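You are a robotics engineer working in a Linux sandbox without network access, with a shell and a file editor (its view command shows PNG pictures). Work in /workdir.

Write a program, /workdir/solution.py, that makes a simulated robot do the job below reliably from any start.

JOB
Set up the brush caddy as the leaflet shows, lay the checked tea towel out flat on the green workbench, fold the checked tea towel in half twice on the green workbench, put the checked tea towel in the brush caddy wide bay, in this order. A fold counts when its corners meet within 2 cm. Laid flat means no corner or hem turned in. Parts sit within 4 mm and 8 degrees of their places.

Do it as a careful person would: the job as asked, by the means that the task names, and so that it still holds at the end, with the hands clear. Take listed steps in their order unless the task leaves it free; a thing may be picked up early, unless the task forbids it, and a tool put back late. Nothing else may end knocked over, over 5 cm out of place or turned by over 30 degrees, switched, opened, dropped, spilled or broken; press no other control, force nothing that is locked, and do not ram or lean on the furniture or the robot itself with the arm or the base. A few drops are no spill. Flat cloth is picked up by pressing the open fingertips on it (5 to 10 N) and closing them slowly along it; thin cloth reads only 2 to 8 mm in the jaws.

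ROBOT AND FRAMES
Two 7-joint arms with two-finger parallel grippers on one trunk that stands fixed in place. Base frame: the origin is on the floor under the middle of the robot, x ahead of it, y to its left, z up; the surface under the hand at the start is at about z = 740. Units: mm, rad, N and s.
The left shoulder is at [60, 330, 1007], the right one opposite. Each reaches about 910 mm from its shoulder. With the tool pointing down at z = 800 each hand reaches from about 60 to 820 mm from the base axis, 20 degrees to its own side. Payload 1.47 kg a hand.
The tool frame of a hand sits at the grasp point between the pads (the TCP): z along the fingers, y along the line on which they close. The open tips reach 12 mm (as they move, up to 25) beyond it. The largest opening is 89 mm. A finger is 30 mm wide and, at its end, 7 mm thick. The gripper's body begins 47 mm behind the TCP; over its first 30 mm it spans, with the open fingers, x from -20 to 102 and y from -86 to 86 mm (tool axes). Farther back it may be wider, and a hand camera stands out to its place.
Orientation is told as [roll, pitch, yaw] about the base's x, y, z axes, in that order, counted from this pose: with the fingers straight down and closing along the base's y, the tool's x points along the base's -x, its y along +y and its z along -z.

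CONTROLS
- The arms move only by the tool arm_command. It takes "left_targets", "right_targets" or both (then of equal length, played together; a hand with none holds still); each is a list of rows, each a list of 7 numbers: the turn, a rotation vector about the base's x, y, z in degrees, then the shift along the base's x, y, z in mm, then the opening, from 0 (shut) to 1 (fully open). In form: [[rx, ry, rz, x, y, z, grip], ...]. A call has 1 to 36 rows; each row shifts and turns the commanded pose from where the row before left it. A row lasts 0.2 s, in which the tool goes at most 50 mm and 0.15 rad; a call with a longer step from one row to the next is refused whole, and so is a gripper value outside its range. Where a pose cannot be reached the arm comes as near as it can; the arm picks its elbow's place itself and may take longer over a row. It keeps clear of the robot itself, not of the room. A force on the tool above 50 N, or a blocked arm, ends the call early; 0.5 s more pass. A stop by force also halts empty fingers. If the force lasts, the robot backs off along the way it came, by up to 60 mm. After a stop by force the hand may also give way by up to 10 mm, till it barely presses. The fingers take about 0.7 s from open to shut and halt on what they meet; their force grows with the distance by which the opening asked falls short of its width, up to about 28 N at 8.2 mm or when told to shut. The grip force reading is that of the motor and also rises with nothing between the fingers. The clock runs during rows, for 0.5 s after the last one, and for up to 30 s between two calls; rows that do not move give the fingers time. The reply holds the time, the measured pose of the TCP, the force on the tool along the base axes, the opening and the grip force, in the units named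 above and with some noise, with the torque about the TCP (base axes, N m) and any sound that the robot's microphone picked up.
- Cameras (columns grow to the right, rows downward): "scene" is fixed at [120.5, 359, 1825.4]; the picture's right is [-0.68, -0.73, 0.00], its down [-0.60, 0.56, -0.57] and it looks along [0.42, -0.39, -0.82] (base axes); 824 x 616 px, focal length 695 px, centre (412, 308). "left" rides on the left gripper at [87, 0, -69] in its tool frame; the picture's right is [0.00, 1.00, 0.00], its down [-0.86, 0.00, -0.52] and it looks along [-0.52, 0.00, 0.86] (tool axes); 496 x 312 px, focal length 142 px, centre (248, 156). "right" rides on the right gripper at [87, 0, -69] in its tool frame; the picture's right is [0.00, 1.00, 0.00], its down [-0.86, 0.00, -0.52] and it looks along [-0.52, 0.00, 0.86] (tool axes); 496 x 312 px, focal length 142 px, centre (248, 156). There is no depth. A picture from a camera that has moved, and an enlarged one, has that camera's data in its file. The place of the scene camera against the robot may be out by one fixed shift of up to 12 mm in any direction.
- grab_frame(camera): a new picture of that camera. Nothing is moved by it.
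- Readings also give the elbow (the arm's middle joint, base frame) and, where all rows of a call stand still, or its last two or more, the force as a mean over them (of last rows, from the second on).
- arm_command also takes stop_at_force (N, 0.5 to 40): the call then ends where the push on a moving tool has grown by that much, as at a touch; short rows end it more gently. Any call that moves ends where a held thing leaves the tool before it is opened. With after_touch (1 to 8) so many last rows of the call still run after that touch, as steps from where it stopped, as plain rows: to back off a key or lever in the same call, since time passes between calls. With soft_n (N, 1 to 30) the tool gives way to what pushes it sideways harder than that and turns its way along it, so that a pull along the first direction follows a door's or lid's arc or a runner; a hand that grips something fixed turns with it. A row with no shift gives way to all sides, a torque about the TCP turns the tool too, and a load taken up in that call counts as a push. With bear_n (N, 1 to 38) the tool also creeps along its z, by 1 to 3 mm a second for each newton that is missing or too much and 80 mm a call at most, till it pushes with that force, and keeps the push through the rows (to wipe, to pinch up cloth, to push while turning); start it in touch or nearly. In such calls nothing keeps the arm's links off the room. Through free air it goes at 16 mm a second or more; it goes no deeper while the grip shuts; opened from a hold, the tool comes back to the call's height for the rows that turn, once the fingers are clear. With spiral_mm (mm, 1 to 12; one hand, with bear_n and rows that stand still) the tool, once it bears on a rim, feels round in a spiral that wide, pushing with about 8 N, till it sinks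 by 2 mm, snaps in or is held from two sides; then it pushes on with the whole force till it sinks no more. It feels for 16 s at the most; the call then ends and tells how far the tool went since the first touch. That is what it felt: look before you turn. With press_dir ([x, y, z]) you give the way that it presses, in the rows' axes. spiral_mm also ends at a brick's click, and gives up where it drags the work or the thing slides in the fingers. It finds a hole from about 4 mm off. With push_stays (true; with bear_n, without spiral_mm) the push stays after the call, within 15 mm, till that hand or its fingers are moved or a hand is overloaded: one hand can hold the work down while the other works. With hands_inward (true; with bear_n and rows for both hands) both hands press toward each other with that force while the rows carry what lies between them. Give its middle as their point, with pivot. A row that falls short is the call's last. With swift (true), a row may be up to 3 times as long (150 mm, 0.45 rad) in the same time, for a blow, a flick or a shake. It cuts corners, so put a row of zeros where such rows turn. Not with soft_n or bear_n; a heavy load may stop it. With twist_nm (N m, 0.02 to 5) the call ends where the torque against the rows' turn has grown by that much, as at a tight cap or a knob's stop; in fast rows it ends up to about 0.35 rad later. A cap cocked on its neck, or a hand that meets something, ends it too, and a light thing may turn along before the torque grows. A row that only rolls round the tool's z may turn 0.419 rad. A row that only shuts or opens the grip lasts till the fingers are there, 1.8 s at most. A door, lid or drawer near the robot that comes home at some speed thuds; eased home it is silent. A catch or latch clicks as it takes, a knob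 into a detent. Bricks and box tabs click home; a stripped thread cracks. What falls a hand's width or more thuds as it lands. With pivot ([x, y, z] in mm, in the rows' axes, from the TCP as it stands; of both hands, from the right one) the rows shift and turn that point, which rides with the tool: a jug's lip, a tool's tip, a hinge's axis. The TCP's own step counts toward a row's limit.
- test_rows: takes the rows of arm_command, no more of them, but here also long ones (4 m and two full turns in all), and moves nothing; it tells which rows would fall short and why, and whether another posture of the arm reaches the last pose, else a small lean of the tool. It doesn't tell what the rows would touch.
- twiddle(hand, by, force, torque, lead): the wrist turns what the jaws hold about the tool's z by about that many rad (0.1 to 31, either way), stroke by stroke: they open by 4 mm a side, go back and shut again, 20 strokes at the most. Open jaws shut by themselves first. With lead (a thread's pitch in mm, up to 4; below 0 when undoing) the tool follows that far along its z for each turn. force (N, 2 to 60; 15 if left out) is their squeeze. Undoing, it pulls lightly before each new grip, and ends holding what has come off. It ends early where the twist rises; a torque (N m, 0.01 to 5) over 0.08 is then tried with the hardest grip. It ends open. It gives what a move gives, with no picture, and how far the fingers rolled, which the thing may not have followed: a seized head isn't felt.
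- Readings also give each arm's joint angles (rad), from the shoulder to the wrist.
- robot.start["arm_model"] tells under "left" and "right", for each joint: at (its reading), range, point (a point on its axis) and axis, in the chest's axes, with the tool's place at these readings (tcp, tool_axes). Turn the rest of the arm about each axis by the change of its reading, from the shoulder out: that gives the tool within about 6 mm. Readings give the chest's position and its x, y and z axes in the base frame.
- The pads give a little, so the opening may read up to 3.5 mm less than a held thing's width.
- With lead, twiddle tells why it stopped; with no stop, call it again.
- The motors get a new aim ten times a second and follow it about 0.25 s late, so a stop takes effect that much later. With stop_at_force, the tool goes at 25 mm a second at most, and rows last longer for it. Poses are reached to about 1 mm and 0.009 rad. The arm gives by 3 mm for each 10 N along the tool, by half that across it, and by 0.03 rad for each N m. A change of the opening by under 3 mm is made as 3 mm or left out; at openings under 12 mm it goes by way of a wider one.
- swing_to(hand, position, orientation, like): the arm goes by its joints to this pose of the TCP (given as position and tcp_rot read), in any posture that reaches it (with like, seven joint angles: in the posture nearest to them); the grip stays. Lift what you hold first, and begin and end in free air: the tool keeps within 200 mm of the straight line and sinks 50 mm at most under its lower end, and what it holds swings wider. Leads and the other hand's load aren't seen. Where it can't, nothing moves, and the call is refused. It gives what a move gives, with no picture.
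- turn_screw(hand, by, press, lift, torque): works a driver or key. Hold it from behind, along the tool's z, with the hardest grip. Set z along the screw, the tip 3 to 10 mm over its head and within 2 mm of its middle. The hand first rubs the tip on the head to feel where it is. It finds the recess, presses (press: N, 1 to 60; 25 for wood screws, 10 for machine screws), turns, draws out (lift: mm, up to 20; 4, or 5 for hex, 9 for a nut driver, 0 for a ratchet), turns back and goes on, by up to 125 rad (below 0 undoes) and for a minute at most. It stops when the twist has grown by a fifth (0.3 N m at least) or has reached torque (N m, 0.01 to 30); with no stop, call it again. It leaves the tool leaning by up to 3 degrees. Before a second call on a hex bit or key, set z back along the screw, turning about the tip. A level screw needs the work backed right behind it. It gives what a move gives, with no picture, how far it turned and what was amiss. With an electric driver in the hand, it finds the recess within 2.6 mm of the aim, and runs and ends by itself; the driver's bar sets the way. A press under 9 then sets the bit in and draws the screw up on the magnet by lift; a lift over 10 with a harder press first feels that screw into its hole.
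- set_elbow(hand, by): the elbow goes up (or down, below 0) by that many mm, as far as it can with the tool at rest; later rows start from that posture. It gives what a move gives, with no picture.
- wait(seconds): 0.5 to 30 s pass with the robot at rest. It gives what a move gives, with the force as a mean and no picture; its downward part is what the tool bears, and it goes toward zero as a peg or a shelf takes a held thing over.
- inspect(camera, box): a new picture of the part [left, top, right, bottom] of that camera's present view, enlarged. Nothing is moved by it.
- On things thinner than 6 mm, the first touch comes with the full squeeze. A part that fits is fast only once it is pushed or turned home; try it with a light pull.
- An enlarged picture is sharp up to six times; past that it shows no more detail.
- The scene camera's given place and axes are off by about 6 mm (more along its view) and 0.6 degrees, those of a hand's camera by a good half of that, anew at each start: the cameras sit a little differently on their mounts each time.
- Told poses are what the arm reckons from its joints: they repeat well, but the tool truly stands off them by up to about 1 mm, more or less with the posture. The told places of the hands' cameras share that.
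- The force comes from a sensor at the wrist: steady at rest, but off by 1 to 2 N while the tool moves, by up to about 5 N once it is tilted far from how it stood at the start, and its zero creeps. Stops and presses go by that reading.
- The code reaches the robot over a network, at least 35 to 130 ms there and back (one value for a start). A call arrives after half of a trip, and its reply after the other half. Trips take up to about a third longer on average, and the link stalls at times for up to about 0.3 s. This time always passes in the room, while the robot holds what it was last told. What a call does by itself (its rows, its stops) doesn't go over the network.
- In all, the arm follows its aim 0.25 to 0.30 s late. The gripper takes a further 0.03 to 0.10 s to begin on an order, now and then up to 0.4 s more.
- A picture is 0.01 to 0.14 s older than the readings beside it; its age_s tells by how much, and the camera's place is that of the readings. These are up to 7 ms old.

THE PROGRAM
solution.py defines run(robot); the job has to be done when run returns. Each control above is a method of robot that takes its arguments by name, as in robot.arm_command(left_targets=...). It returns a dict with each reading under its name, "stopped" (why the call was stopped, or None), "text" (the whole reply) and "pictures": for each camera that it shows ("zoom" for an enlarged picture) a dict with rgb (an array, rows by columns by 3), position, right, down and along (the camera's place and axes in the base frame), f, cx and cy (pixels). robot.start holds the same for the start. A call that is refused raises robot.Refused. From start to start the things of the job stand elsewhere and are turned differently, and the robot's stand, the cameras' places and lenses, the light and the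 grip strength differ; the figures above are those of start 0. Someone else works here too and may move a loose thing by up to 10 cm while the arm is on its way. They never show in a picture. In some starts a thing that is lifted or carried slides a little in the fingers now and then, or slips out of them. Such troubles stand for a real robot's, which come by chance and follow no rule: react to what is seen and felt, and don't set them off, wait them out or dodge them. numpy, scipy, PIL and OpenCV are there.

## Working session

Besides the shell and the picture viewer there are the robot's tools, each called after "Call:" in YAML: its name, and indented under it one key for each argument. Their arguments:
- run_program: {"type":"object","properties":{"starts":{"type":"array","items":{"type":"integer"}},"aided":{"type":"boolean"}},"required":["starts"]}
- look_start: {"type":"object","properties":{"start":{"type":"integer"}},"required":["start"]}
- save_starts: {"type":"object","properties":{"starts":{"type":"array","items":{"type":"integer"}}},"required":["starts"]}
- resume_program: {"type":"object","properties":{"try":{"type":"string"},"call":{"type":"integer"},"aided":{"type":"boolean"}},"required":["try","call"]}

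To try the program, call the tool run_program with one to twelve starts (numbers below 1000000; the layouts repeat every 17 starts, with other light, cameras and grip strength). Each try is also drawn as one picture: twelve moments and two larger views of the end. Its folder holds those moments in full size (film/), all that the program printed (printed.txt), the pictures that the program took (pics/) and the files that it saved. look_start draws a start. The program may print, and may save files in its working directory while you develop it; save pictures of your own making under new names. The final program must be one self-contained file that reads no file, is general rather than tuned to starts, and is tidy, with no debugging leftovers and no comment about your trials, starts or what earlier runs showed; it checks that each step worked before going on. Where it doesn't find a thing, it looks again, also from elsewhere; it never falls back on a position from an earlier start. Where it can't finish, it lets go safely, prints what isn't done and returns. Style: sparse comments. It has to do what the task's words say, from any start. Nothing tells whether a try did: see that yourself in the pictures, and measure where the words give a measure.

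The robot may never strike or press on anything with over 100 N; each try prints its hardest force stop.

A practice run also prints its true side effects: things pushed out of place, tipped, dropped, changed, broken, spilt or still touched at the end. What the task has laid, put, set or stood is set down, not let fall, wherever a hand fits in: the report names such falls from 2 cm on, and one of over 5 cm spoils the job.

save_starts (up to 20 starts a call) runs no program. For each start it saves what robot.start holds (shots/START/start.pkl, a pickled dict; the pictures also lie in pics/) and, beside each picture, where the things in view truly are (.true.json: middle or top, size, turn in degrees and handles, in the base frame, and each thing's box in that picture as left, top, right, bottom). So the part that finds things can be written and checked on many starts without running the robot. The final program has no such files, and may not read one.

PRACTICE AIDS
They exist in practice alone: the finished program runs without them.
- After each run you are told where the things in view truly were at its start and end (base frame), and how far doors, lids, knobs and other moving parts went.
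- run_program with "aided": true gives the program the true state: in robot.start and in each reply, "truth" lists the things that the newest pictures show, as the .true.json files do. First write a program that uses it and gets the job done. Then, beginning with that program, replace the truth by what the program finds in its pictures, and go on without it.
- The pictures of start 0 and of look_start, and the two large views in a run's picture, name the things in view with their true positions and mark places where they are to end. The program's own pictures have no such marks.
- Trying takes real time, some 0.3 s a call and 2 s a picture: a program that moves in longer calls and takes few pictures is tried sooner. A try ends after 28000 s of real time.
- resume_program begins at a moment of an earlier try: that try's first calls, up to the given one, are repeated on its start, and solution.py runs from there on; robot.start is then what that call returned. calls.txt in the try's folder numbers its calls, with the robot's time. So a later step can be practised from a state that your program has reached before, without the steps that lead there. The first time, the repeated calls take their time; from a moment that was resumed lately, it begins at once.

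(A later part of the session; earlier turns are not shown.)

```bash
cd /workdir; ls; wc -l src/*.py; ls runs | tail -30; for d in runs/026*; do echo == $d; cat $d/log.txt | head -40; done
```

```text
build.py
devlib.py
exp
last.sh
lastn.sh
montage.py
pics
rows.py
runs
shots
solution.py
src
start0
t_kin.py
tmp
tops.sh
   73 src/00_head.py
   43 src/01_dev.py
  132 src/05_view.py
   62 src/10_kin.py
  213 src/20_motion.py
   92 src/30_seen.py
  237 src/35_things.py
   71 src/40_vantage.py
   57 src/45_scene.py
  122 src/60_towel_seen.py
  196 src/70_towel.py
 1298 total
022_start3
022_start5
023_start11
023_start14
023_start3
023_start5
023_start7
023_start9
024_start0
024_start3
025_start18
025_start19
025_start21
025_start22
025_start24
025_start26
025_start27
025_start28
025_start29
025_start30
025_start31
025_start32
026_start34
026_start36
026_start38
026_start39
026_start44
026_start45
026_start46
026_start47
== runs/026_start34
   . 5.8 rt3 r 26 [360.6, -439.4, 1096.7] y160 l0 j3 -0.3 F [-0.2, 0.4, -0.2] g 88.8 0.2  
   . 11.5 rt8 l 25 [431.7, 130.3, 1124.1] y-180 l13 j3 0.2 F [0.0, 0.1, -0.1] g 88.8 0.0  
   . 14.9 rt13 l 8 [360.2, 439.9, 1097.1] y-160 l0 j3 -0.3 F [-0.1, 0.1, 0.0] g 88.8 0.0  
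   . 16.8 rt14 r 5 [400.9, -329.4, 1123.1] y180 l13 j3 -0.1 F [0.0, -0.3, -0.2] g 88.8 0.1  
   . 22.1 rt20 r 21 [381.9, -102.9, 1088.1] y-20 l10 j3 -0.2 F [0.2, -0.1, -0.2] g 88.8 0.0  
FIND Caddy 0.54 0.16 [377.4, -60.9] 264.71
   . 29.8 rt28 r 29 [332.8, -91.8, 966.0] y119 l10 j3 0.4 F [0.4, 0.0, -0.1] g 88.8 0.1  
   . 33.4 rt31 r 14 [304.5, -190.7, 964.4] y-150 l10 j3 -0.2 F [0.5, 0.0, -0.3] g 88.8 0.1  
   . 34.3 rt32 r 1 [305.0, -192.2, 966.0] y-151 l10 j3 -0.1 F [0.1, -0.1, -0.4] g 88.8 0.0  
   . 37.9 rt35 r 14 [404.3, -219.5, 963.6] y-60 l10 j3 -0.9 F [0.4, 0.1, -0.4] g 88.8 0.2  
   . 39.8 rt36 r 0 [405.0, -220.0, 964.7] y-61 l10 j3 -0.1 F [0.3, -0.1, -0.2] g 88.8 0.1 {'swing': [0.272, -0.318, -0.058, 2.368, 0.166, 1.15, -1.939]} 
CAL right [373.0, -60.5, 266.7, 0.4] [-2.4, 1.5, -4.1] [-1.0, 0.4, 4.7] 0.98
   . 44.6 rt40 r 19 [359.1, -440.5, 1098.2] y160 l0 j3 0.0 F [0.1, 0.0, -0.1] g 88.8 0.0  
   . 50.6 rt44 l 23 [429.0, -115.8, 966.2] y33 l10 j3 0.1 F [0.1, -0.1, -0.1] g 88.8 0.0  
   . 54.7 rt47 l 13 [327.5, -94.6, 963.9] y122 l10 j3 0.0 F [-0.3, -0.1, 0.0] g 88.8 0.1  
   . 56.3 rt49 l 4 [292.1, -37.5, 965.4] y122 l34 j3 0.0 F [0.2, -0.3, -0.2] g 88.8 0.1  
   . 60.2 rt51 l 16 [305.4, -194.0, 965.0] y-147 l10 j3 0.3 F [0.1, 0.1, 0.3] g 88.8 0.0  
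CAL left [373.0, -61.9, 266.7, 0.4] [-1.7, -1.8, 1.3] [-1.3, -3.3, -1.4] 0.95
== runs/026_start36
   . 5.8 rt3 r 26 [359.7, -440.0, 1096.4] y160 l0 j3 -0.4 F [0.1, -0.1, 0.1] g 88.7 0.0  
   . 11.5 rt7 l 25 [431.8, 129.7, 1122.9] y-180 l13 j3 0.2 F [0.0, 0.2, -0.1] g 88.7 0.0  
   . 14.0 rt10 l 8 [359.8, 441.0, 1097.3] y-160 l1 j3 -0.3 F [0.1, 0.1, 0.1] g 88.7 0.1  
   . 15.6 rt12 r 5 [401.0, -328.9, 1123.5] y180 l13 j3 -0.3 F [0.1, 0.3, 0.4] g 88.7 0.2  
   . 20.8 rt16 r 21 [382.4, -105.0, 1088.0] y-20 l10 j3 -0.4 F [-0.2, 0.3, -0.1] g 88.7 0.1  
FIND Caddy 0.7 0.3 [329.2, -84.0] 265.53
   . 28.3 rt23 r 29 [283.5, -113.2, 965.7] y120 l10 j3 0.3 F [0.2, -0.1, 0.0] g 88.7 0.2  
   . 31.6 rt25 r 13 [273.9, -205.8, 964.2] y-150 l4 j3 -0.3 F [-0.5, 0.0, 0.4] g 88.7 0.1  
   . 32.5 rt26 r 1 [275.3, -206.4, 965.4] y-150 l4 j3 -0.3 F [0.2, 0.1, 0.3] g 88.7 0.0  
   . 35.8 rt29 r 13 [358.2, -242.6, 965.2] y-60 l10 j3 -0.9 F [-0.7, 0.3, 0.4] g 88.7 0.0  
   . 37.8 rt31 r 0 [358.9, -242.2, 964.9] y-60 l10 j3 -0.1 F [0.1, 0.1, 0.4] g 88.7 0.1 {'swing': [0.257, -0.503, -0.073, 2.513, 0.138, 1.19, -1.96]} 
CAL right [331.9, -84.4, 265.8, 0.7] [1.2, 3.8, -0.1] [-2.6, -4.4, 6.9] 0.96
   . 42.5 rt35 r 19 [360.5, -440.1, 1097.8] y160 l0 j3 0.1 F [0.8, 1.1, 0.6] g 88.7 0.1  
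   . 47.7 rt39 l 23 [389.5, -146.4, 964.5] y28 l10 j3 0.1 F [0.4, 0.3, 0.0] g 88.7 0.1  
   . 51.3 rt42 l 13 [290.9, -113.7, 964.0] y118 l10 j3 0.1 F [0.3, -0.2, 0.0] g 88.7 0.0  
   . 52.8 rt44 l 4 [260.1, -55.1, 965.3] y118 l34 j3 0.0 F [-0.1, 0.2, -0.1] g 88.7 0.1  
   . 56.7 rt48 l 16 [260.4, -213.8, 964.7] y-152 l10 j3 0.3 F [0.0, 0.0, 0.3] g 88.7 0.0  
CAL left [331.0, -83.1, 266.0, 0.2] [0.6, 1.4, -1.1] [0.1, -1.5, 2.9] 0.94
== runs/026_start38
   . 5.9 rt3 r 26 [359.2, -441.5, 1098.3] y160 l0 j3 -0.0 F [0.7, -0.3, -0.2] g 88.9 0.0  
   . 11.6 rt7 l 25 [430.4, 130.0, 1122.1] y180 l13 j3 0.2 F [0.2, -0.2, -0.4] g 88.9 0.1  
   . 14.2 rt11 l 8 [359.4, 439.7, 1097.3] y-160 l0 j3 -0.3 F [-0.1, 0.0, 0.0] g 88.9 0.0  
   . 15.9 rt12 r 5 [400.9, -329.4, 1122.7] y180 l13 j3 0.1 F [0.1, -0.2, -0.4] g 88.9 0.1  
   . 21.2 rt17 r 21 [382.1, -102.8, 1087.9] y-20 l10 j3 0.1 F [0.6, 0.0, 0.3] g 88.9 0.0  
FIND Caddy 0.71 0.2 [382.8, -42.8] 271.23
   . 28.9 rt23 r 29 [347.3, -74.6, 965.1] y120 l10 j3 0.8 F [0.7, -0.7, 0.1] g 88.9 0.1  
   . 30.7 rt24 r 0 [347.4, -74.6, 964.9] y121 l10 j3 0.0 F [-0.2, -0.2, -0.2] g 88.9 0.1 {'swing': [0.78, -0.243, 0.038, 2.299, -0.178, 1.141, 1.93]} 
   . 34.3 rt27 r 14 [320.2, -174.7, 964.8] y-149 l10 j3 -0.4 F [0.2, -0.1, -0.2] g 88.9 0.1  
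   . 35.2 rt28 r 1 [306.3, -184.9, 964.6] y-149 l16 j3 -0.3 F [0.1, -0.3, -0.3] g 88.9 0.0  
   . 38.8 rt31 r 14 [422.5, -201.9, 965.2] y-59 l10 j3 -1.1 F [0.1, -0.1, 0.3] g 88.9 0.0  
   . 41.1 rt33 r 0 [422.4, -201.1, 964.6] y-59 l10 j3 -0.1 F [0.2, -0.1, 0.1] g 88.9 0.1 {'swing': [0.305, -0.244, -0.051, 2.3, 0.168, 1.138, -1.925]} 
CAL right [384.0, -43.1, 273.0, -0.7] [-0.5, 2.5, 0.8] [1.5, -0.2, 7.3] 0.98
   . 45.9 rt37 r 19 [359.4, -440.7, 1098.3] y160 l0 j3 -0.0 F [0.6, 0.1, -0.2] g 88.9 0.0  
   . 51.0 rt41 l 22 [450.2, -95.2, 965.5] y35 l10 j3 0.0 F [0.3, 0.5, 0.2] g 88.9 0.0  
   . 54.5 rt45 l 14 [346.8, -76.5, 964.7] y125 l10 j3 0.0 F [0.2, 0.0, 0.0] g 88.9 0.0  
   . 56.3 rt47 l 4 [308.8, -24.0, 965.3] y125 l34 j3 0.0 F [0.3, -0.3, -0.1] g 88.9 0.1  
   . 60.3 rt51 l 16 [328.1, -181.2, 965.0] y-145 l10 j3 0.3 F [-0.1, -0.1, -0.1] g 88.9 0.0  
CAL left [385.2, -43.8, 272.7, 0.7] [2.6, -2.6, 1.2] [3.3, -3.5, -5.3] 0.93
== runs/026_start39
   . 5.8 rt3 r 26 [359.7, -440.3, 1096.9] y160 l0 j3 -0.4 F [0.3, 0.0, -0.2] g 88.8 0.0  
   . 11.4 rt8 l 25 [430.7, 128.5, 1123.3] y-180 l13 j3 0.3 F [0.2, -0.1, -0.1] g 88.8 0.2  
   . 14.6 rt13 l 8 [359.7, 440.0, 1097.1] y-160 l0 j3 -0.2 F [-0.1, -0.1, -0.1] g 88.8 0.0  
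   . 16.2 rt14 r 5 [400.2, -329.2, 1122.6] y-180 l13 j3 -0.2 F [0.3, 0.0, 0.0] g 88.8 0.0  
   . 21.2 rt19 r 21 [381.3, -103.1, 1087.9] y-20 l10 j3 -0.3 F [-0.3, 0.3, 0.1] g 88.8 0.0  
FIND Caddy 0.53 0.18 [373.9, -218.3] 272.5
   . 29.5 rt27 r 33 [374.6, -238.7, 965.4] y93 l10 j3 0.1 F [-0.1, 0.1, 0.1] g 88.8 0.1  
   . 33.0 rt30 r 14 [304.7, -316.5, 965.0] y-177 l10 j3 -0.4 F [0.2, 0.2, 0.1] g 88.8 0.1  
   . 33.9 rt31 r 1 [305.1, -317.7, 965.0] y-177 l10 j3 -0.4 F [0.0, 0.2, 0.4] g 88.8 0.1  
   . 37.3 rt34 r 14 [381.4, -386.4, 965.3] y-87 l10 j3 -1.0 F [0.1, 0.0, 0.3] g 88.8 0.1  
   . 39.5 rt36 r 0 [381.7, -386.5, 965.3] y-87 l10 j3 -0.1 F [0.3, -0.1, 0.5] g 88.8 0.0 {'swing': [-0.195, -0.445, -0.079, 2.47, 0.145, 1.175, -1.951]} 
CAL right [374.6, -222.0, 273.8, 0.3] [2.3, 1.4, -0.6] [3.3, -2.6, 5.0] 0.97
   . 43.6 rt39 r 16 [361.3, -439.7, 1095.7] y160 l0 j3 0.2 F [0.2, 0.1, 0.1] g 88.8 0.0  
   . 49.8 rt43 l 24 [439.2, -268.4, 965.9] y26 l11 j3 0.3 F [0.0, 0.1, -0.1] g 88.8 0.1  
   . 53.8 rt46 l 13 [347.8, -250.0, 963.3] y116 l10 j3 0.0 F [0.3, 0.2, 0.3] g 88.8 0.1  
   . 55.3 rt47 l 4 [318.3, -191.6, 964.9] y116 l34 j3 0.0 F [0.1, -0.1, 0.1] g 88.8 0.0  
   . 59.2 rt50 l 16 [308.0, -332.3, 965.1] y-153 l12 j3 -0.2 F [0.1, 0.3, -0.1] g 88.8 0.0  
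CAL left [374.6, -220.1, 274.0, 2.5] [0.4, -1.0, -0.2] [2.9, 2.7, 7.7] 0.92
== runs/026_start44
   . 5.8 rt4 r 26 [361.0, -439.1, 1096.1] y160 l0 j3 -0.4 F [0.1, 0.3, -0.1] g 88.9 0.1  
   . 11.4 rt8 l 25 [430.3, 129.0, 1123.4] y-180 l13 j3 0.3 F [-0.1, 0.2, 0.4] g 88.9 0.0  
   . 14.0 rt11 l 8 [360.1, 440.5, 1098.1] y-160 l0 j3 -0.2 F [-0.2, 0.1, -0.4] g 88.9 0.1  
   . 15.6 rt12 r 5 [401.1, -329.4, 1123.3] y-180 l13 j3 -0.2 F [-0.2, 0.2, -0.5] g 88.9 0.1  
   . 20.6 rt16 r 21 [382.2, -103.3, 1087.7] y-20 l10 j3 -0.4 F [-0.3, 0.3, -0.4] g 88.9 0.1  
FIND Caddy 0.73 0.24 [329.9, -153.1] 271.66
   . 28.4 rt23 r 31 [310.9, -178.0, 963.4] y107 l10 j3 0.3 F [-0.3, 0.1, -0.4] g 88.9 0.1  
   . 31.7 rt26 r 13 [279.4, -263.6, 965.1] y-163 l4 j3 -0.3 F [-0.2, 0.2, 0.1] g 88.9 0.0  
   . 32.5 rt27 r 1 [280.5, -263.7, 965.6] y-164 l4 j3 -0.3 F [-0.3, 0.3, 0.0] g 88.9 0.1  
   . 35.8 rt29 r 13 [353.2, -318.2, 965.0] y-73 l10 j3 -0.9 F [-0.3, -0.1, 0.3] g 88.9 0.0  
   . 37.8 rt32 r 0 [353.6, -318.7, 964.6] y-73 l10 j3 -0.1 F [0.0, 0.4, 0.2] g 88.9 0.0 {'swing': [-0.005, -0.565, -0.066, 2.559, 0.134, 1.213, -1.976]} 
CAL right [329.0, -153.3, 272.2, 0.8] [-1.0, -1.4, -0.8] [0.5, 0.3, 1.5] 0.98
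   . 42.3 rt36 r 18 [361.2, -439.4, 1097.5] y160 l0 j3 0.2 F [0.0, 0.1, 0.3] g 88.9 0.1  
   . 48.4 rt41 l 24 [399.0, -217.4, 966.6] y25 l10 j3 0.4 F [0.2, 0.0, -0.1] g 88.9 0.0  
   . 51.9 rt45 l 14 [301.2, -181.3, 964.1] y115 l10 j3 0.2 F [0.1, 0.2, 0.2] g 88.9 0.0  
   . 53.9 rt47 l 3 [272.5, -122.5, 964.7] y115 l34 j3 0.2 F [0.1, 0.3, 0.5] g 88.9 0.1  
   . 58.5 rt52 l 16 [266.2, -279.3, 965.1] y-155 l10 j3 0.2 F [-0.3, 0.4, 0.4] g 88.9 0.1  
CAL left [329.8, -153.0, 272.5, -0.0] [-1.2, 1.0, -0.5] [1.1, 0.0, -3.3] 0.97
== runs/026_start45
   . 5.8 rt3 r 26 [360.2, -439.1, 1098.2] y160 l0 j3 -0.4 F [0.4, 0.0, -0.2] g 88.9 0.0  
   . 11.5 rt8 l 25 [430.4, 129.5, 1122.8] y-180 l13 j3 -0.1 F [0.1, 0.4, 0.2] g 88.9 0.0  
   . 13.9 rt11 l 8 [359.1, 439.9, 1097.0] y-160 l0 j3 -0.6 F [0.2, -0.3, 0.3] g 88.9 0.0  
   . 15.6 rt12 r 5 [400.4, -328.6, 1122.7] y180 l13 j3 -0.3 F [0.6, -0.1, -0.5] g 88.9 0.1  
   . 20.6 rt16 r 21 [382.8, -104.5, 1087.3] y-20 l10 j3 -0.4 F [0.0, -0.5, -0.1] g 88.9 0.0  
FIND Caddy 0.81 0.23 [394.4, -106.9] 271.99
   . 28.3 rt23 r 30 [370.0, -131.4, 964.5] y111 l10 j3 0.1 F [0.0, -0.1, 0.1] g 88.9 0.1  
   . 31.8 rt25 r 14 [329.0, -227.9, 964.2] y-159 l10 j3 -0.4 F [-0.1, 0.2, 0.0] g 88.9 0.0  
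   . 32.7 rt26 r 1 [329.3, -228.0, 964.5] y-159 l10 j3 -0.4 F [-0.1, 0.2, 0.0] g 88.9 0.0  
   . 36.2 rt29 r 14 [423.5, -271.6, 964.9] y-69 l10 j3 -1.1 F [-0.3, -0.8, 0.0] g 88.9 0.0  
   . 38.4 rt31 r 0 [423.9, -270.9, 964.4] y-69 l10 j3 -0.1 F [-0.2, 0.0, 0.0] g 88.9 0.1 {'swing': [0.122, -0.295, -0.052, 2.347, 0.166, 1.147, -1.934]} 
CAL right [396.2, -108.1, 272.9, -0.5] [4.0, 1.2, -3.1] [0.3, -1.6, 3.1] 0.98
   . 42.9 rt35 r 18 [360.5, -439.5, 1097.9] y160 l0 j3 0.1 F [0.2, -0.1, -0.1] g 88.9 0.0  
   . 48.1 rt39 l 23 [463.4, -162.7, 963.9] y33 l10 j3 -0.3 F [0.5, -0.3, 0.5] g 88.9 0.1  
   . 51.4 rt42 l 13 [360.1, -140.7, 965.1] y123 l10 j3 -0.7 F [0.5, -0.1, 0.3] g 88.9 0.1  
   . 53.0 rt44 l 0 [361.3, -141.1, 965.0] y123 l10 j3 0.0 F [0.4, -0.4, 0.3] g 88.9 0.1 {'swing': [0.988, 0.176, 0.016, 1.881, -0.002, 0.913, 0.0]} 
   . 54.4 rt45 l 4 [325.6, -84.9, 965.1] y123 l34 j3 0.0 F [0.1, -0.1, 0.0] g 88.9 0.0  
   . 58.3 rt49 l 16 [338.6, -243.2, 965.2] y-147 l10 j3 0.1 F [0.3, -0.2, 0.4] g 88.9 0.1  
CAL left [394.8, -109.2, 272.5, 1.0] [-0.5, -0.9, -3.8] [1.2, -0.9, 1.5] 0.88
== runs/026_start46
   . 5.9 rt4 r 26 [361.0, -439.7, 1096.6] y160 l0 j3 -0.1 F [0.0, 0.0, 0.1] g 88.8 0.1  
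   . 11.6 rt9 l 25 [430.3, 130.1, 1122.8] y-180 l13 j3 -0.3 F [0.2, -0.3, 0.0] g 88.8 0.1  
   . 14.7 rt13 l 8 [359.7, 440.7, 1097.3] y-160 l0 j3 -0.6 F [0.0, -0.2, -0.1] g 88.8 0.0  
   . 16.6 rt14 l 0 [360.3, 439.6, 1096.7] y-160 l0 j3 -0.0 F [0.3, -0.8, 0.6] g 88.8 0.1 {'swing': [-0.34, -0.534, -0.007, 2.162, -0.003, 1.508, 0.002]} 
   . 18.4 rt16 r 5 [400.7, -329.7, 1123.3] y180 l13 j3 0.0 F [-0.1, 0.2, 0.4] g 88.8 0.1  
   . 24.0 rt20 r 21 [381.9, -102.6, 1088.7] y-20 l10 j3 -0.0 F [0.1, 0.1, 0.2] g 88.8 0.0  
FIND Caddy 0.48 0.21 [326.5, 18.9] 270.76
   . 31.6 rt26 r 27 [276.9, -22.5, 963.8] y133 l10 j3 0.8 F [0.2, 0.0, 0.5] g 88.8 0.1  
   . 33.4 rt27 r 0 [276.7, -22.5, 964.6] y133 l10 j3 0.0 F [-0.6, 0.1, 0.4] g 88.8 0.1 {'swing': [1.016, -0.272, 0.033, 2.327, -0.176, 1.143, 1.939]} 
   . 37.1 rt31 r 14 [274.4, -128.3, 964.7] y-136 l10 j3 -0.4 F [0.1, 0.0, 0.3] g 88.8 0.1  
   . 38.1 rt33 r 1 [274.1, -126.2, 965.4] y-137 l10 j3 -0.4 F [-0.4, -0.1, 0.1] g 88.8 0.0  
   . 41.8 rt36 r 14 [379.7, -129.2, 965.1] y-46 l10 j3 -1.1 F [0.1, 0.2, 0.0] g 88.8 0.0  
   . 44.1 rt38 r 0 [378.5, -129.7, 965.0] y-46 l10 j3 -0.1 F [0.0, 0.0, 0.5] g 88.8 0.0 {'swing': [0.522, -0.274, -0.051, 2.328, 0.171, 1.141, -1.932]} 
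CAL right [326.7, 19.5, 270.0, 0.3] [1.8, -0.9, -1.8] [1.6, 3.8, -4.9] 0.98
   . 49.4 rt43 r 21 [359.0, -440.6, 1097.6] y160 l0 j3 -0.1 F [0.0, 0.1, 0.5] g 88.8 0.1  
   . 54.7 rt48 l 23 [387.7, -34.2, 965.2] y33 l10 j3 0.3 F [0.3, -0.1, 0.3] g 88.8 0.1  
   . 58.2 rt51 l 13 [286.7, -13.0, 965.6] y124 l10 j3 0.5 F [0.2, -0.4, 0.3] g 88.8 0.0  
   . 59.6 rt53 l 3 [257.6, 28.4, 965.6] y123 l28 j3 0.4 F [0.0, -0.7, 0.4] g 88.8 0.1  
   . 63.8 rt57 l 16 [265.4, -115.8, 965.5] y-146 l10 j3 1.8 F [0.0, -0.2, 0.5] g 88.8 0.0  
   . 66.8 rt59 l 0 [264.8, -116.0, 964.5] y-146 l10 j3 0.1 F [0.4, -0.1, 0.2] g 88.8 0.2 {'swing': [1.103, 0.103, 0.115, 1.925, -0.199, 1.164, 1.887]} 
CAL left [325.0, 20.0, 270.0, 0.8] [-1.6, 0.5, -1.3] [1.7, -2.0, 0.4] 0.96
== runs/026_start47
   . 4.6 rt2 r 20 [359.8, -440.2, 1097.0] y160 l0 j3 -0.0 F [-0.1, -0.1, 0.0] g 88.8 0.1  
   . 10.3 rt6 l 25 [430.0, 129.4, 1123.3] y-180 l13 j3 0.2 F [0.1, 0.2, 0.4] g 88.8 0.0  
   . 12.9 rt10 l 8 [358.8, 440.4, 1097.0] y-160 l0 j3 -0.3 F [0.2, 0.2, -0.4] g 88.8 0.1  
   . 14.6 rt11 r 5 [400.5, -330.1, 1123.8] y-180 l12 j3 0.1 F [-0.3, -0.4, 0.7] g 88.8 0.1  
   . 19.8 rt15 r 21 [381.4, -103.3, 1088.3] y-20 l10 j3 0.1 F [-0.3, -0.2, 0.5] g 88.8 0.1  
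FIND Caddy 0.8 0.35 [427.5, -126.6] 87.14
   . 27.2 rt21 r 28 [387.2, 25.7, 963.7] y129 l10 j3 0.5 F [-0.2, 0.0, 0.3] g 88.8 0.0  
   . 30.7 rt24 r 14 [375.0, -78.8, 965.4] y-141 l10 j3 0.2 F [-0.3, 0.0, 0.4] g 88.8 0.2  
   . 31.9 rt25 r 2 [347.0, -99.4, 965.7] y-141 l22 j3 0.2 F [-0.3, -0.1, 0.3] g 88.8 0.0  
   . 35.8 rt28 r 15 [479.4, -89.0, 965.4] y-51 l10 j3 -0.2 F [-0.1, -0.3, 0.5] g 88.8 0.0  
CAL right [429.0, -126.5, 87.2, 0.4] [-0.2, 4.8, 0.6] [-2.9, -0.8, -4.9] 0.93
   . 40.8 rt33 r 20 [359.0, -439.0, 1097.7] y160 l0 j3 -0.2 F [-0.2, -0.3, 0.2] g 88.8 0.1  
   . 45.6 rt37 l 21 [485.2, 21.9, 964.2] y46 l10 j3 -0.1 F [0.6, 0.0, -0.2] g 88.8 0.0  
   . 49.1 rt40 l 14 [380.4, 19.3, 965.8] y136 l10 j3 -0.0 F [0.6, 0.4, -0.3] g 88.8 0.0  
   . 50.6 rt42 l 3 [343.9, 55.5, 964.3] y136 l28 j3 -0.0 F [1.7, 1.3, 0.1] g 88.8 0.0  
   . 54.4 rt45 l 15 [383.7, -84.1, 965.0] y-134 l10 j3 0.4 F [-0.2, -0.3, 0.6] g 88.8 0.0  
CAL left [429.3, -125.3, 87.3, 1.0] [2.3, 2.4, -1.1] [-1.4, 0.2, 3.7] 0.95
```

```bash
cd /workdir; cat src/00_head.py src/01_dev.py src/05_view.py src/10_kin.py
```

```text
"""Sets up the brush caddy, then spreads, folds and stows the tea towel. Units: mm, degrees, N."""
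import copy

import cv2
import numpy as np
from scipy import ndimage
from scipy.optimize import least_squares
from scipy.spatial.transform import Rotation
from scipy.special import expit

UP = np.array([0.0, 0.0, 1.0])
TOOL_DOWN = np.diag([-1.0, 1.0, -1.0])
FULL_OPENING = 88.8
CAMERA = np.array([87.0, 0.0, -69.0])


class Failed(Exception):
    """A step that did not work."""


def norm(v):
    return float(np.linalg.norm(v))


def unit(v):
    v = np.asarray(v, float)
    return v / max(norm(v), 1e-9)


def at(xy, z):
    return np.array([xy[0], xy[1], z], float)


def heading(v):
    return float(np.degrees(np.arctan2(v[1], v[0])))


def direction(angle):
    return np.array([np.cos(np.radians(angle)), np.sin(np.radians(angle))])


def perp(v):
    return np.array([-v[1], v[0]])


def wrap(angle, period=360.0):
    return (angle + period / 2) % period - period / 2


def turn(axis, angle):
    return cv2.Rodrigues(unit(axis) * np.radians(angle))[0]


def rotvec(R):
    return Rotation.from_matrix(R).as_rotvec()


def tool(yaw, pitch=0.0, roll=0.0):
    """Fingers down, the camera behind them as seen along yaw; pitch swings the tips forward, roll to the left."""
    return turn(UP, yaw) @ turn([0, 1, 0], -pitch) @ turn([1, 0, 0], roll) @ TOOL_DOWN


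def split_pose(R):
    """An orientation as a lean of the fingers from the vertical (rotation vector) and a yaw."""
    axis = np.cross(-UP, R[:, 2])
    lean = unit(axis) * np.arctan2(norm(axis), -R[2, 2])
    return lean, heading(-(cv2.Rodrigues(-lean)[0] @ R)[:, 0])


def join_pose(lean, yaw):
    return cv2.Rodrigues(np.asarray(lean, float))[0] @ tool(yaw)


import time, pickle, json  # DEV
T0 = time.time()  # DEV
LOG = open("log.txt", "a")  # DEV
TRUTH = {}  # DEV
COUNT = [0]  # DEV
def log(*a):  # DEV
    print(*[np.round(x, 1).tolist() if isinstance(x, np.ndarray) else (round(float(x), 2) if isinstance(x, (float, np.floating)) else x) for x in a], file=LOG, flush=True)  # DEV
def log_reply(r, rows, options):  # DEV
    extra = [l for l in r["text"].split("\n") if not l.startswith(("left_", "right_", "chest", "clock", "head")) and "joints allow" not in l]  # DEV
    for h in rows:  # DEV
        s = h.side  # DEV
        log("   .", r["clock"], "rt%d" % (time.time() - T0), s[0], len(rows[h]), r[s + "_position"], "y%.0f l%.0f j3 %.1f" % (split_pose(h.R)[1], np.degrees(norm(split_pose(h.R)[0])), h.q[2]), "F", r[s + "_wrist_force"], "g", r[s + "_opening"], r[s + "_grip_force"], options or "", " | ".join(extra)[:300])  # DEV
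def note_truth(reply, data, camera, rig):  # DEV
    COUNT[0] += 1  # DEV
    if "truth" in reply:  # DEV
        TRUTH["all"] = reply["truth"]  # DEV
        for t in reply["truth"]: TRUTH[t["name"]] = t  # DEV
    with open("views.pkl", "ab") as f:  # DEV
        pickle.dump(dict(n=COUNT[0], camera=camera, data={k: v for k, v in data.items() if k != "rgb"}, truth=reply.get("truth"), clock=rig.reply["clock"], tag=TRUTH.get("tag"), mount=rig.hands[camera].lens.error.copy() if camera in rig.hands else None, state={k: v for k, v in rig.reply.items() if k.startswith(("left_", "right_"))}), f)  # DEV
def true_towel():  # DEV
    t = TRUTH.get("checked tea towel")  # DEV
    if t is None: return None, 0  # DEV
    C = np.array(t["own_corners"])  # DEV
    log("TOWEL", C.astype(int).tolist(), t["lies_open"], t["top_z"], np.linalg.norm(C - np.roll(C, -1, 0), axis=1).round())  # DEV
    return C, t["lies_open"]  # DEV
def draw_cloth(cl, C=None, label="", marks=()):  # DEV
    im = np.uint8(cl.plan.rgb[..., ::-1]).copy(); px = lambda xy: tuple(int(round(a)) for a in (cl.plan.origin - xy[:2])[::-1])  # DEV
    if cl.found:  # DEV
        for p in cl.outline[::4]: cv2.circle(im, px(p), 0, (0, 0, 0), 1)  # DEV
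        for c in cl.corners:  # DEV
            for h in c.hems: cv2.line(im, px(c.tip), px(c.tip + h * 28), (0, 255, 0) if c.score > -0.3 else (0, 128, 255), 1)  # DEV
            cv2.putText(im, "%.1f" % c.score, px(c.tip - c.inward * 22 + [-5, 15]), 0, 0.6, (0, 255, 255), 2)  # DEV
    if C is not None:  # DEV
        for k, c in enumerate(C): cv2.circle(im, px(c), 4, (0, 0, 255), 1); cv2.putText(im, str(k), px(c + [0, -5, 0]), 0, 0.6, (0, 0, 255), 2)  # DEV
    for m in marks: cv2.drawMarker(im, px(m), (255, 0, 255), 0, 14, 2)  # DEV
    cv2.putText(im, label, (5, im.shape[0] - 8), 0, 0.7, (0, 255, 255), 2)  # DEV
    return im  # DEV
SHOTS = [0]  # DEV
def note_cloth(cl, label=""):  # DEV
    C, o = true_towel(); SHOTS[0] += 1  # DEV
    cv2.imwrite("top%02d.png" % SHOTS[0], draw_cloth(cl, C, "%s %.2f %s" % (TRUTH.get("label", ""), o, label + (" a%.2f" % (cl.area / 87500) if cl.found else ""))))  # DEV
def note_air(self):  # DEV
    self.rig.picture("right"); log("AIR", self.left.p, self.right.p, self.left.opening, self.right.opening); true_towel()  # DEV
# ---------------------------------------------------------------- pictures

class Lens:
    """What is learnt about a hand camera: how it truly sits (a turn and a shift in its own axes) and its colour cast."""

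    def __init__(self):
        self.error = np.zeros(6)
        self.cast = np.zeros(2)


def lookup(image, pixels):
    flat = np.float32(pixels).reshape(-1, 2)
    padded = np.vstack([flat, np.zeros((-len(flat) % 512, 2), np.float32)]).reshape(-1, 512, 2)
    values = cv2.remap(image, padded, None, cv2.INTER_LINEAR, borderMode=cv2.BORDER_REPLICATE)
    return values.reshape(-1, *image.shape[2:])[:len(flat)].reshape(pixels.shape[:-1] + image.shape[2:])


class View:
    """A picture with the geometry of its camera."""

    def __init__(self, data, lens=None):
        self.rgb = np.ascontiguousarray(data["rgb"])
        self.smooth = cv2.GaussianBlur(np.float32(self.rgb), (0, 0), 0.8)
        self.level = cv2.blur(self.smooth, (9, 9)) + 8
        self.height, self.width = self.rgb.shape[:2]
        self.f, self.centre = float(data["f"]), np.array([data["cx"], data["cy"]], float) - 0.5
        u, _, vt = np.linalg.svd(np.array([data["right"], data["down"], data["along"]], float).T)
        self.told = np.array(data["position"], float), u @ vt
        self.lens = lens or Lens()
        self.maps = {}

    @property
    def eye(self):
        return self.told[0] + self.told[1] @ self.lens.error[3:]

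    @property
    def axes(self):
        return self.told[1] @ cv2.Rodrigues(self.lens.error[:3])[0]

    def project(self, points):
        local = (np.asarray(points, float) - self.eye) @ self.axes
        return self.centre + self.f * local[..., :2] / np.maximum(local[..., 2:], 1.0)

    def inside(self, pixels, margin=0.0):
        u, v = pixels[..., 0], pixels[..., 1]
        return (u >= margin) & (v >= margin) & (u <= self.width - 1 - margin) & (v <= self.height - 1 - margin)

    def across(self, points, tangents):
        """Where contour points appear, and a step of one millimetre across the contour, to its left."""
        pixels = self.project(points)
        along = self.project(points + tangents) - pixels
        scale = self.f / np.maximum((points - self.eye) @ self.axes[:, 2], 1.0)
        return pixels, along[:, ::-1] * [1, -1] * (scale / (np.linalg.norm(along, axis=1) + 1e-9))[:, None]

    def contrast(self, pixels, steps, signs, level):
        """The step in colour over each point; with a sign, only a step to brighter or darker on the left counts."""
        steps = steps * (np.maximum(0.5 * np.linalg.norm(steps, axis=-1), 1.3) / np.linalg.norm(steps, axis=-1))[..., None]
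        change = (lookup(self.smooth, pixels + steps) - lookup(self.smooth, pixels - steps)) / level
        grey = change.mean(-1)
        plain = np.sqrt(grey ** 2 + 4 * ((change - grey[..., None]) ** 2).mean(-1))
        return np.where(signs == 0, plain, signs * grey) * self.inside(pixels, 3)

    def edges(self, points, tangents, signs, reach):
        """The strongest edge within reach of each contour point: its pixel, the step across it and a weight."""
        pixels, steps = self.across(points, tangents)
        offsets = np.linspace(-reach, reach, 25)
        strength = self.contrast(pixels[:, None] + offsets[:, None] * steps[:, None], steps[:, None], signs[:, None],
                                 lookup(self.level, pixels)[:, None])
        inner = strength[:, 1:-1]
        peaks = np.where((inner >= strength[:, :-2]) & (inner >= strength[:, 2:]), np.maximum(inner, 0), 0)
        k = 1 + np.argmax(np.sqrt(peaks) * (1 - 0.5 * (offsets[1:-1] / reach) ** 2), axis=1)
        a, b, c = (strength[np.arange(len(k)), k + i] for i in (-1, 0, 1))
        shift = offsets[k] + np.clip((a - c) / np.minimum(a - 2 * b + c, -1e-6) / 2, -0.5, 0.5) * reach / 12
        weights = np.clip((peaks[np.arange(len(k)), k - 1] - 0.05) / 0.12, 0, 1)
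        return pixels + shift[:, None] * steps, steps / (steps ** 2).sum(1, keepdims=True), weights


def arc(centre, u, v, radius, start, end, n, sign=0):
    """A contour round centre from u toward v, as points, tangents and the sign of its contrast."""
    angles = np.radians(start + (end - start) * (np.arange(n) + 0.5) / n)[:, None]
    return (centre + radius * (np.cos(angles) * u + np.sin(angles) * v),
            np.cos(angles) * v - np.sin(angles) * u, np.full(n, sign))


def ring(centre, radius, n=24, sign=0):
    return arc(centre, *np.eye(3)[:2], radius, 0, 360, n, sign)


def line(a, b, n, sign=0):
    return a + np.outer((np.arange(n) + 0.5) / n, b - a), np.tile(unit(b - a), (n, 1)), np.full(n, sign)


def joined(*contours):
    return tuple(np.concatenate(parts) for parts in zip(*contours))


def slide(views, contours, guess, reach):
    """The guess shifted in its first two values to where its contours meet the most edge."""
    shifts = np.stack(np.meshgrid(*[np.arange(-reach, reach + 0.1, 1.0)] * 2), -1).reshape(-1, 2)
    score = np.zeros(len(shifts))
    for view in views:
        points, tangents, signs = contours(guess, view)
        pixels = view.project(points + np.c_[shifts, np.zeros(len(shifts))][:, None])
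        strength = view.contrast(pixels, view.across(points, tangents)[1], signs, lookup(view.level, pixels))
        score += np.clip(strength, -0.2, 0.35).sum(1)
    return np.r_[guess[:2] + shifts[score.argmax()], guess[2:]]


def refine(views, contours, guess, spread, reaches=(3.0, 1.8, 1.2)):
    """Fits the values behind contours(values, view) to the edges; returns them and the share of points that agree."""
    values = guess = np.array(guess, float)
    spread = np.array(spread, float)

    def misses(x):
        shapes = [contours(x, view)[0] for view in views]
        return np.concatenate([((view.project(points) - pixels) * steps).sum(1)
                               for view, points, (pixels, steps, _) in zip(views, shapes, found)])

    for reach in reaches:
        found = [view.edges(*contours(values, view), reach) for view in views]
        weights = np.concatenate([w for *_, w in found])
        for _ in range(4):
            miss = misses(values)
            J = np.stack([(misses(values + step) - miss) / 0.01 for step in np.diag(spread) * 0.01], 1)
            w = weights / (1 + (miss / (reach / 3)) ** 2) / 0.5
            values = values - spread * np.linalg.solve(J.T @ (J * w[:, None]) + np.eye(len(values)),
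                                                       J.T @ (w * miss) + (values - guess) / spread)
    agree = (weights * (np.abs(misses(values)) < 0.7)).sum()
    seen = sum(view.inside(view.project(contours(values, view)[0]), 3).sum() for view in views)
    return values, agree / max(seen, len(weights) / 3)


# ---------------------------------------------------------------- kinematics

JOINT_ROOM = np.array([0.2, 0.2, 0.2, 0.62, 0.3, 0.2, 0.2])


class Chain:
    """Forward and inverse kinematics of one arm, in the base frame."""

    def __init__(self, start, side):
        model = start["arm_model"][side]
        axes, origin = np.array(start["chest axes"]).T, np.array(start["chest position"])
        self.zero = np.array(model["at"])
        self.low, self.high = np.array(model["range"]).T
        self.points = np.array(model["point"]) @ axes.T + origin
        self.axes = np.array([unit(a) for a in model["axis"]]) @ axes.T
        self.tcp = axes @ np.array(model["tcp"]) + origin
        self.frame = axes @ np.array(model["tool_axes"]).T
        self.shoulder = self.points[0]
        self.sign = np.sign(self.axes[0][2])

    def forward(self, q):
        R, t = np.eye(3), np.zeros(3)
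        points, axes = np.zeros((7, 3)), np.zeros((7, 3))
        for i in range(7):
            points[i], axes[i] = R @ self.points[i] + t, R @ self.axes[i]
            step = cv2.Rodrigues(axes[i] * (q[i] - self.zero[i]))[0]
            R, t = step @ R, step @ (t - points[i]) + points[i]
        return R @ self.tcp + t, R @ self.frame, points, axes

    def track(self, q, p, R, rounds=40, swivel=0.0):
        """Joint angles near q for a pose, with the elbow kept up; None if it is out of reach."""
        q = np.array(q, float)
        for n in range(rounds):
            now, frame, points, axes = self.forward(q)
            error = np.r_[(p - now) / 300, cv2.Rodrigues(R @ frame.T)[0].ravel()]
            if n > 2 and norm(error) < 0.003:
                return q
            J = np.vstack([np.cross(axes, now - points).T / 300, axes.T])
            inverse = J.T @ np.linalg.inv(J @ J.T + 1e-3 * np.eye(6))
            step = inverse @ error
            if n < 6:
                step -= (np.eye(7) - inverse @ J)[:, 2] * 0.4 * (q[2] - swivel)
            q += step * min(1.0, 0.4 / max(np.abs(step).max(), 1e-9))
        return None

    def posture(self, p, R, swivel=0.0):
        """The elbow-up posture for a pose, whatever the joint limits; None if it is out of reach."""
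        q = np.array([self.sign * np.radians(heading(p - self.shoulder)), 0.0, 0, 1.7, 0, 1.2, 0])
        q[6] -= self.sign * np.radians(wrap(split_pose(R)[1] - split_pose(self.forward(q)[1])[1]))
        q = self.track(q, p, R, 60, swivel)
        if q is not None:
            q[[4, 6]] = wrap(q[[4, 6]], 2 * np.pi)
        return q

    def solve(self, p, R, swivel=0.0):
        """The same, but only if it leaves every joint some room."""
        q = self.posture(np.asarray(p, float), R, swivel)
        if q is None or np.any(q < self.low + JOINT_ROOM) or np.any(q > self.high - np.minimum(JOINT_ROOM, 0.3)):
            return None
        return q
```

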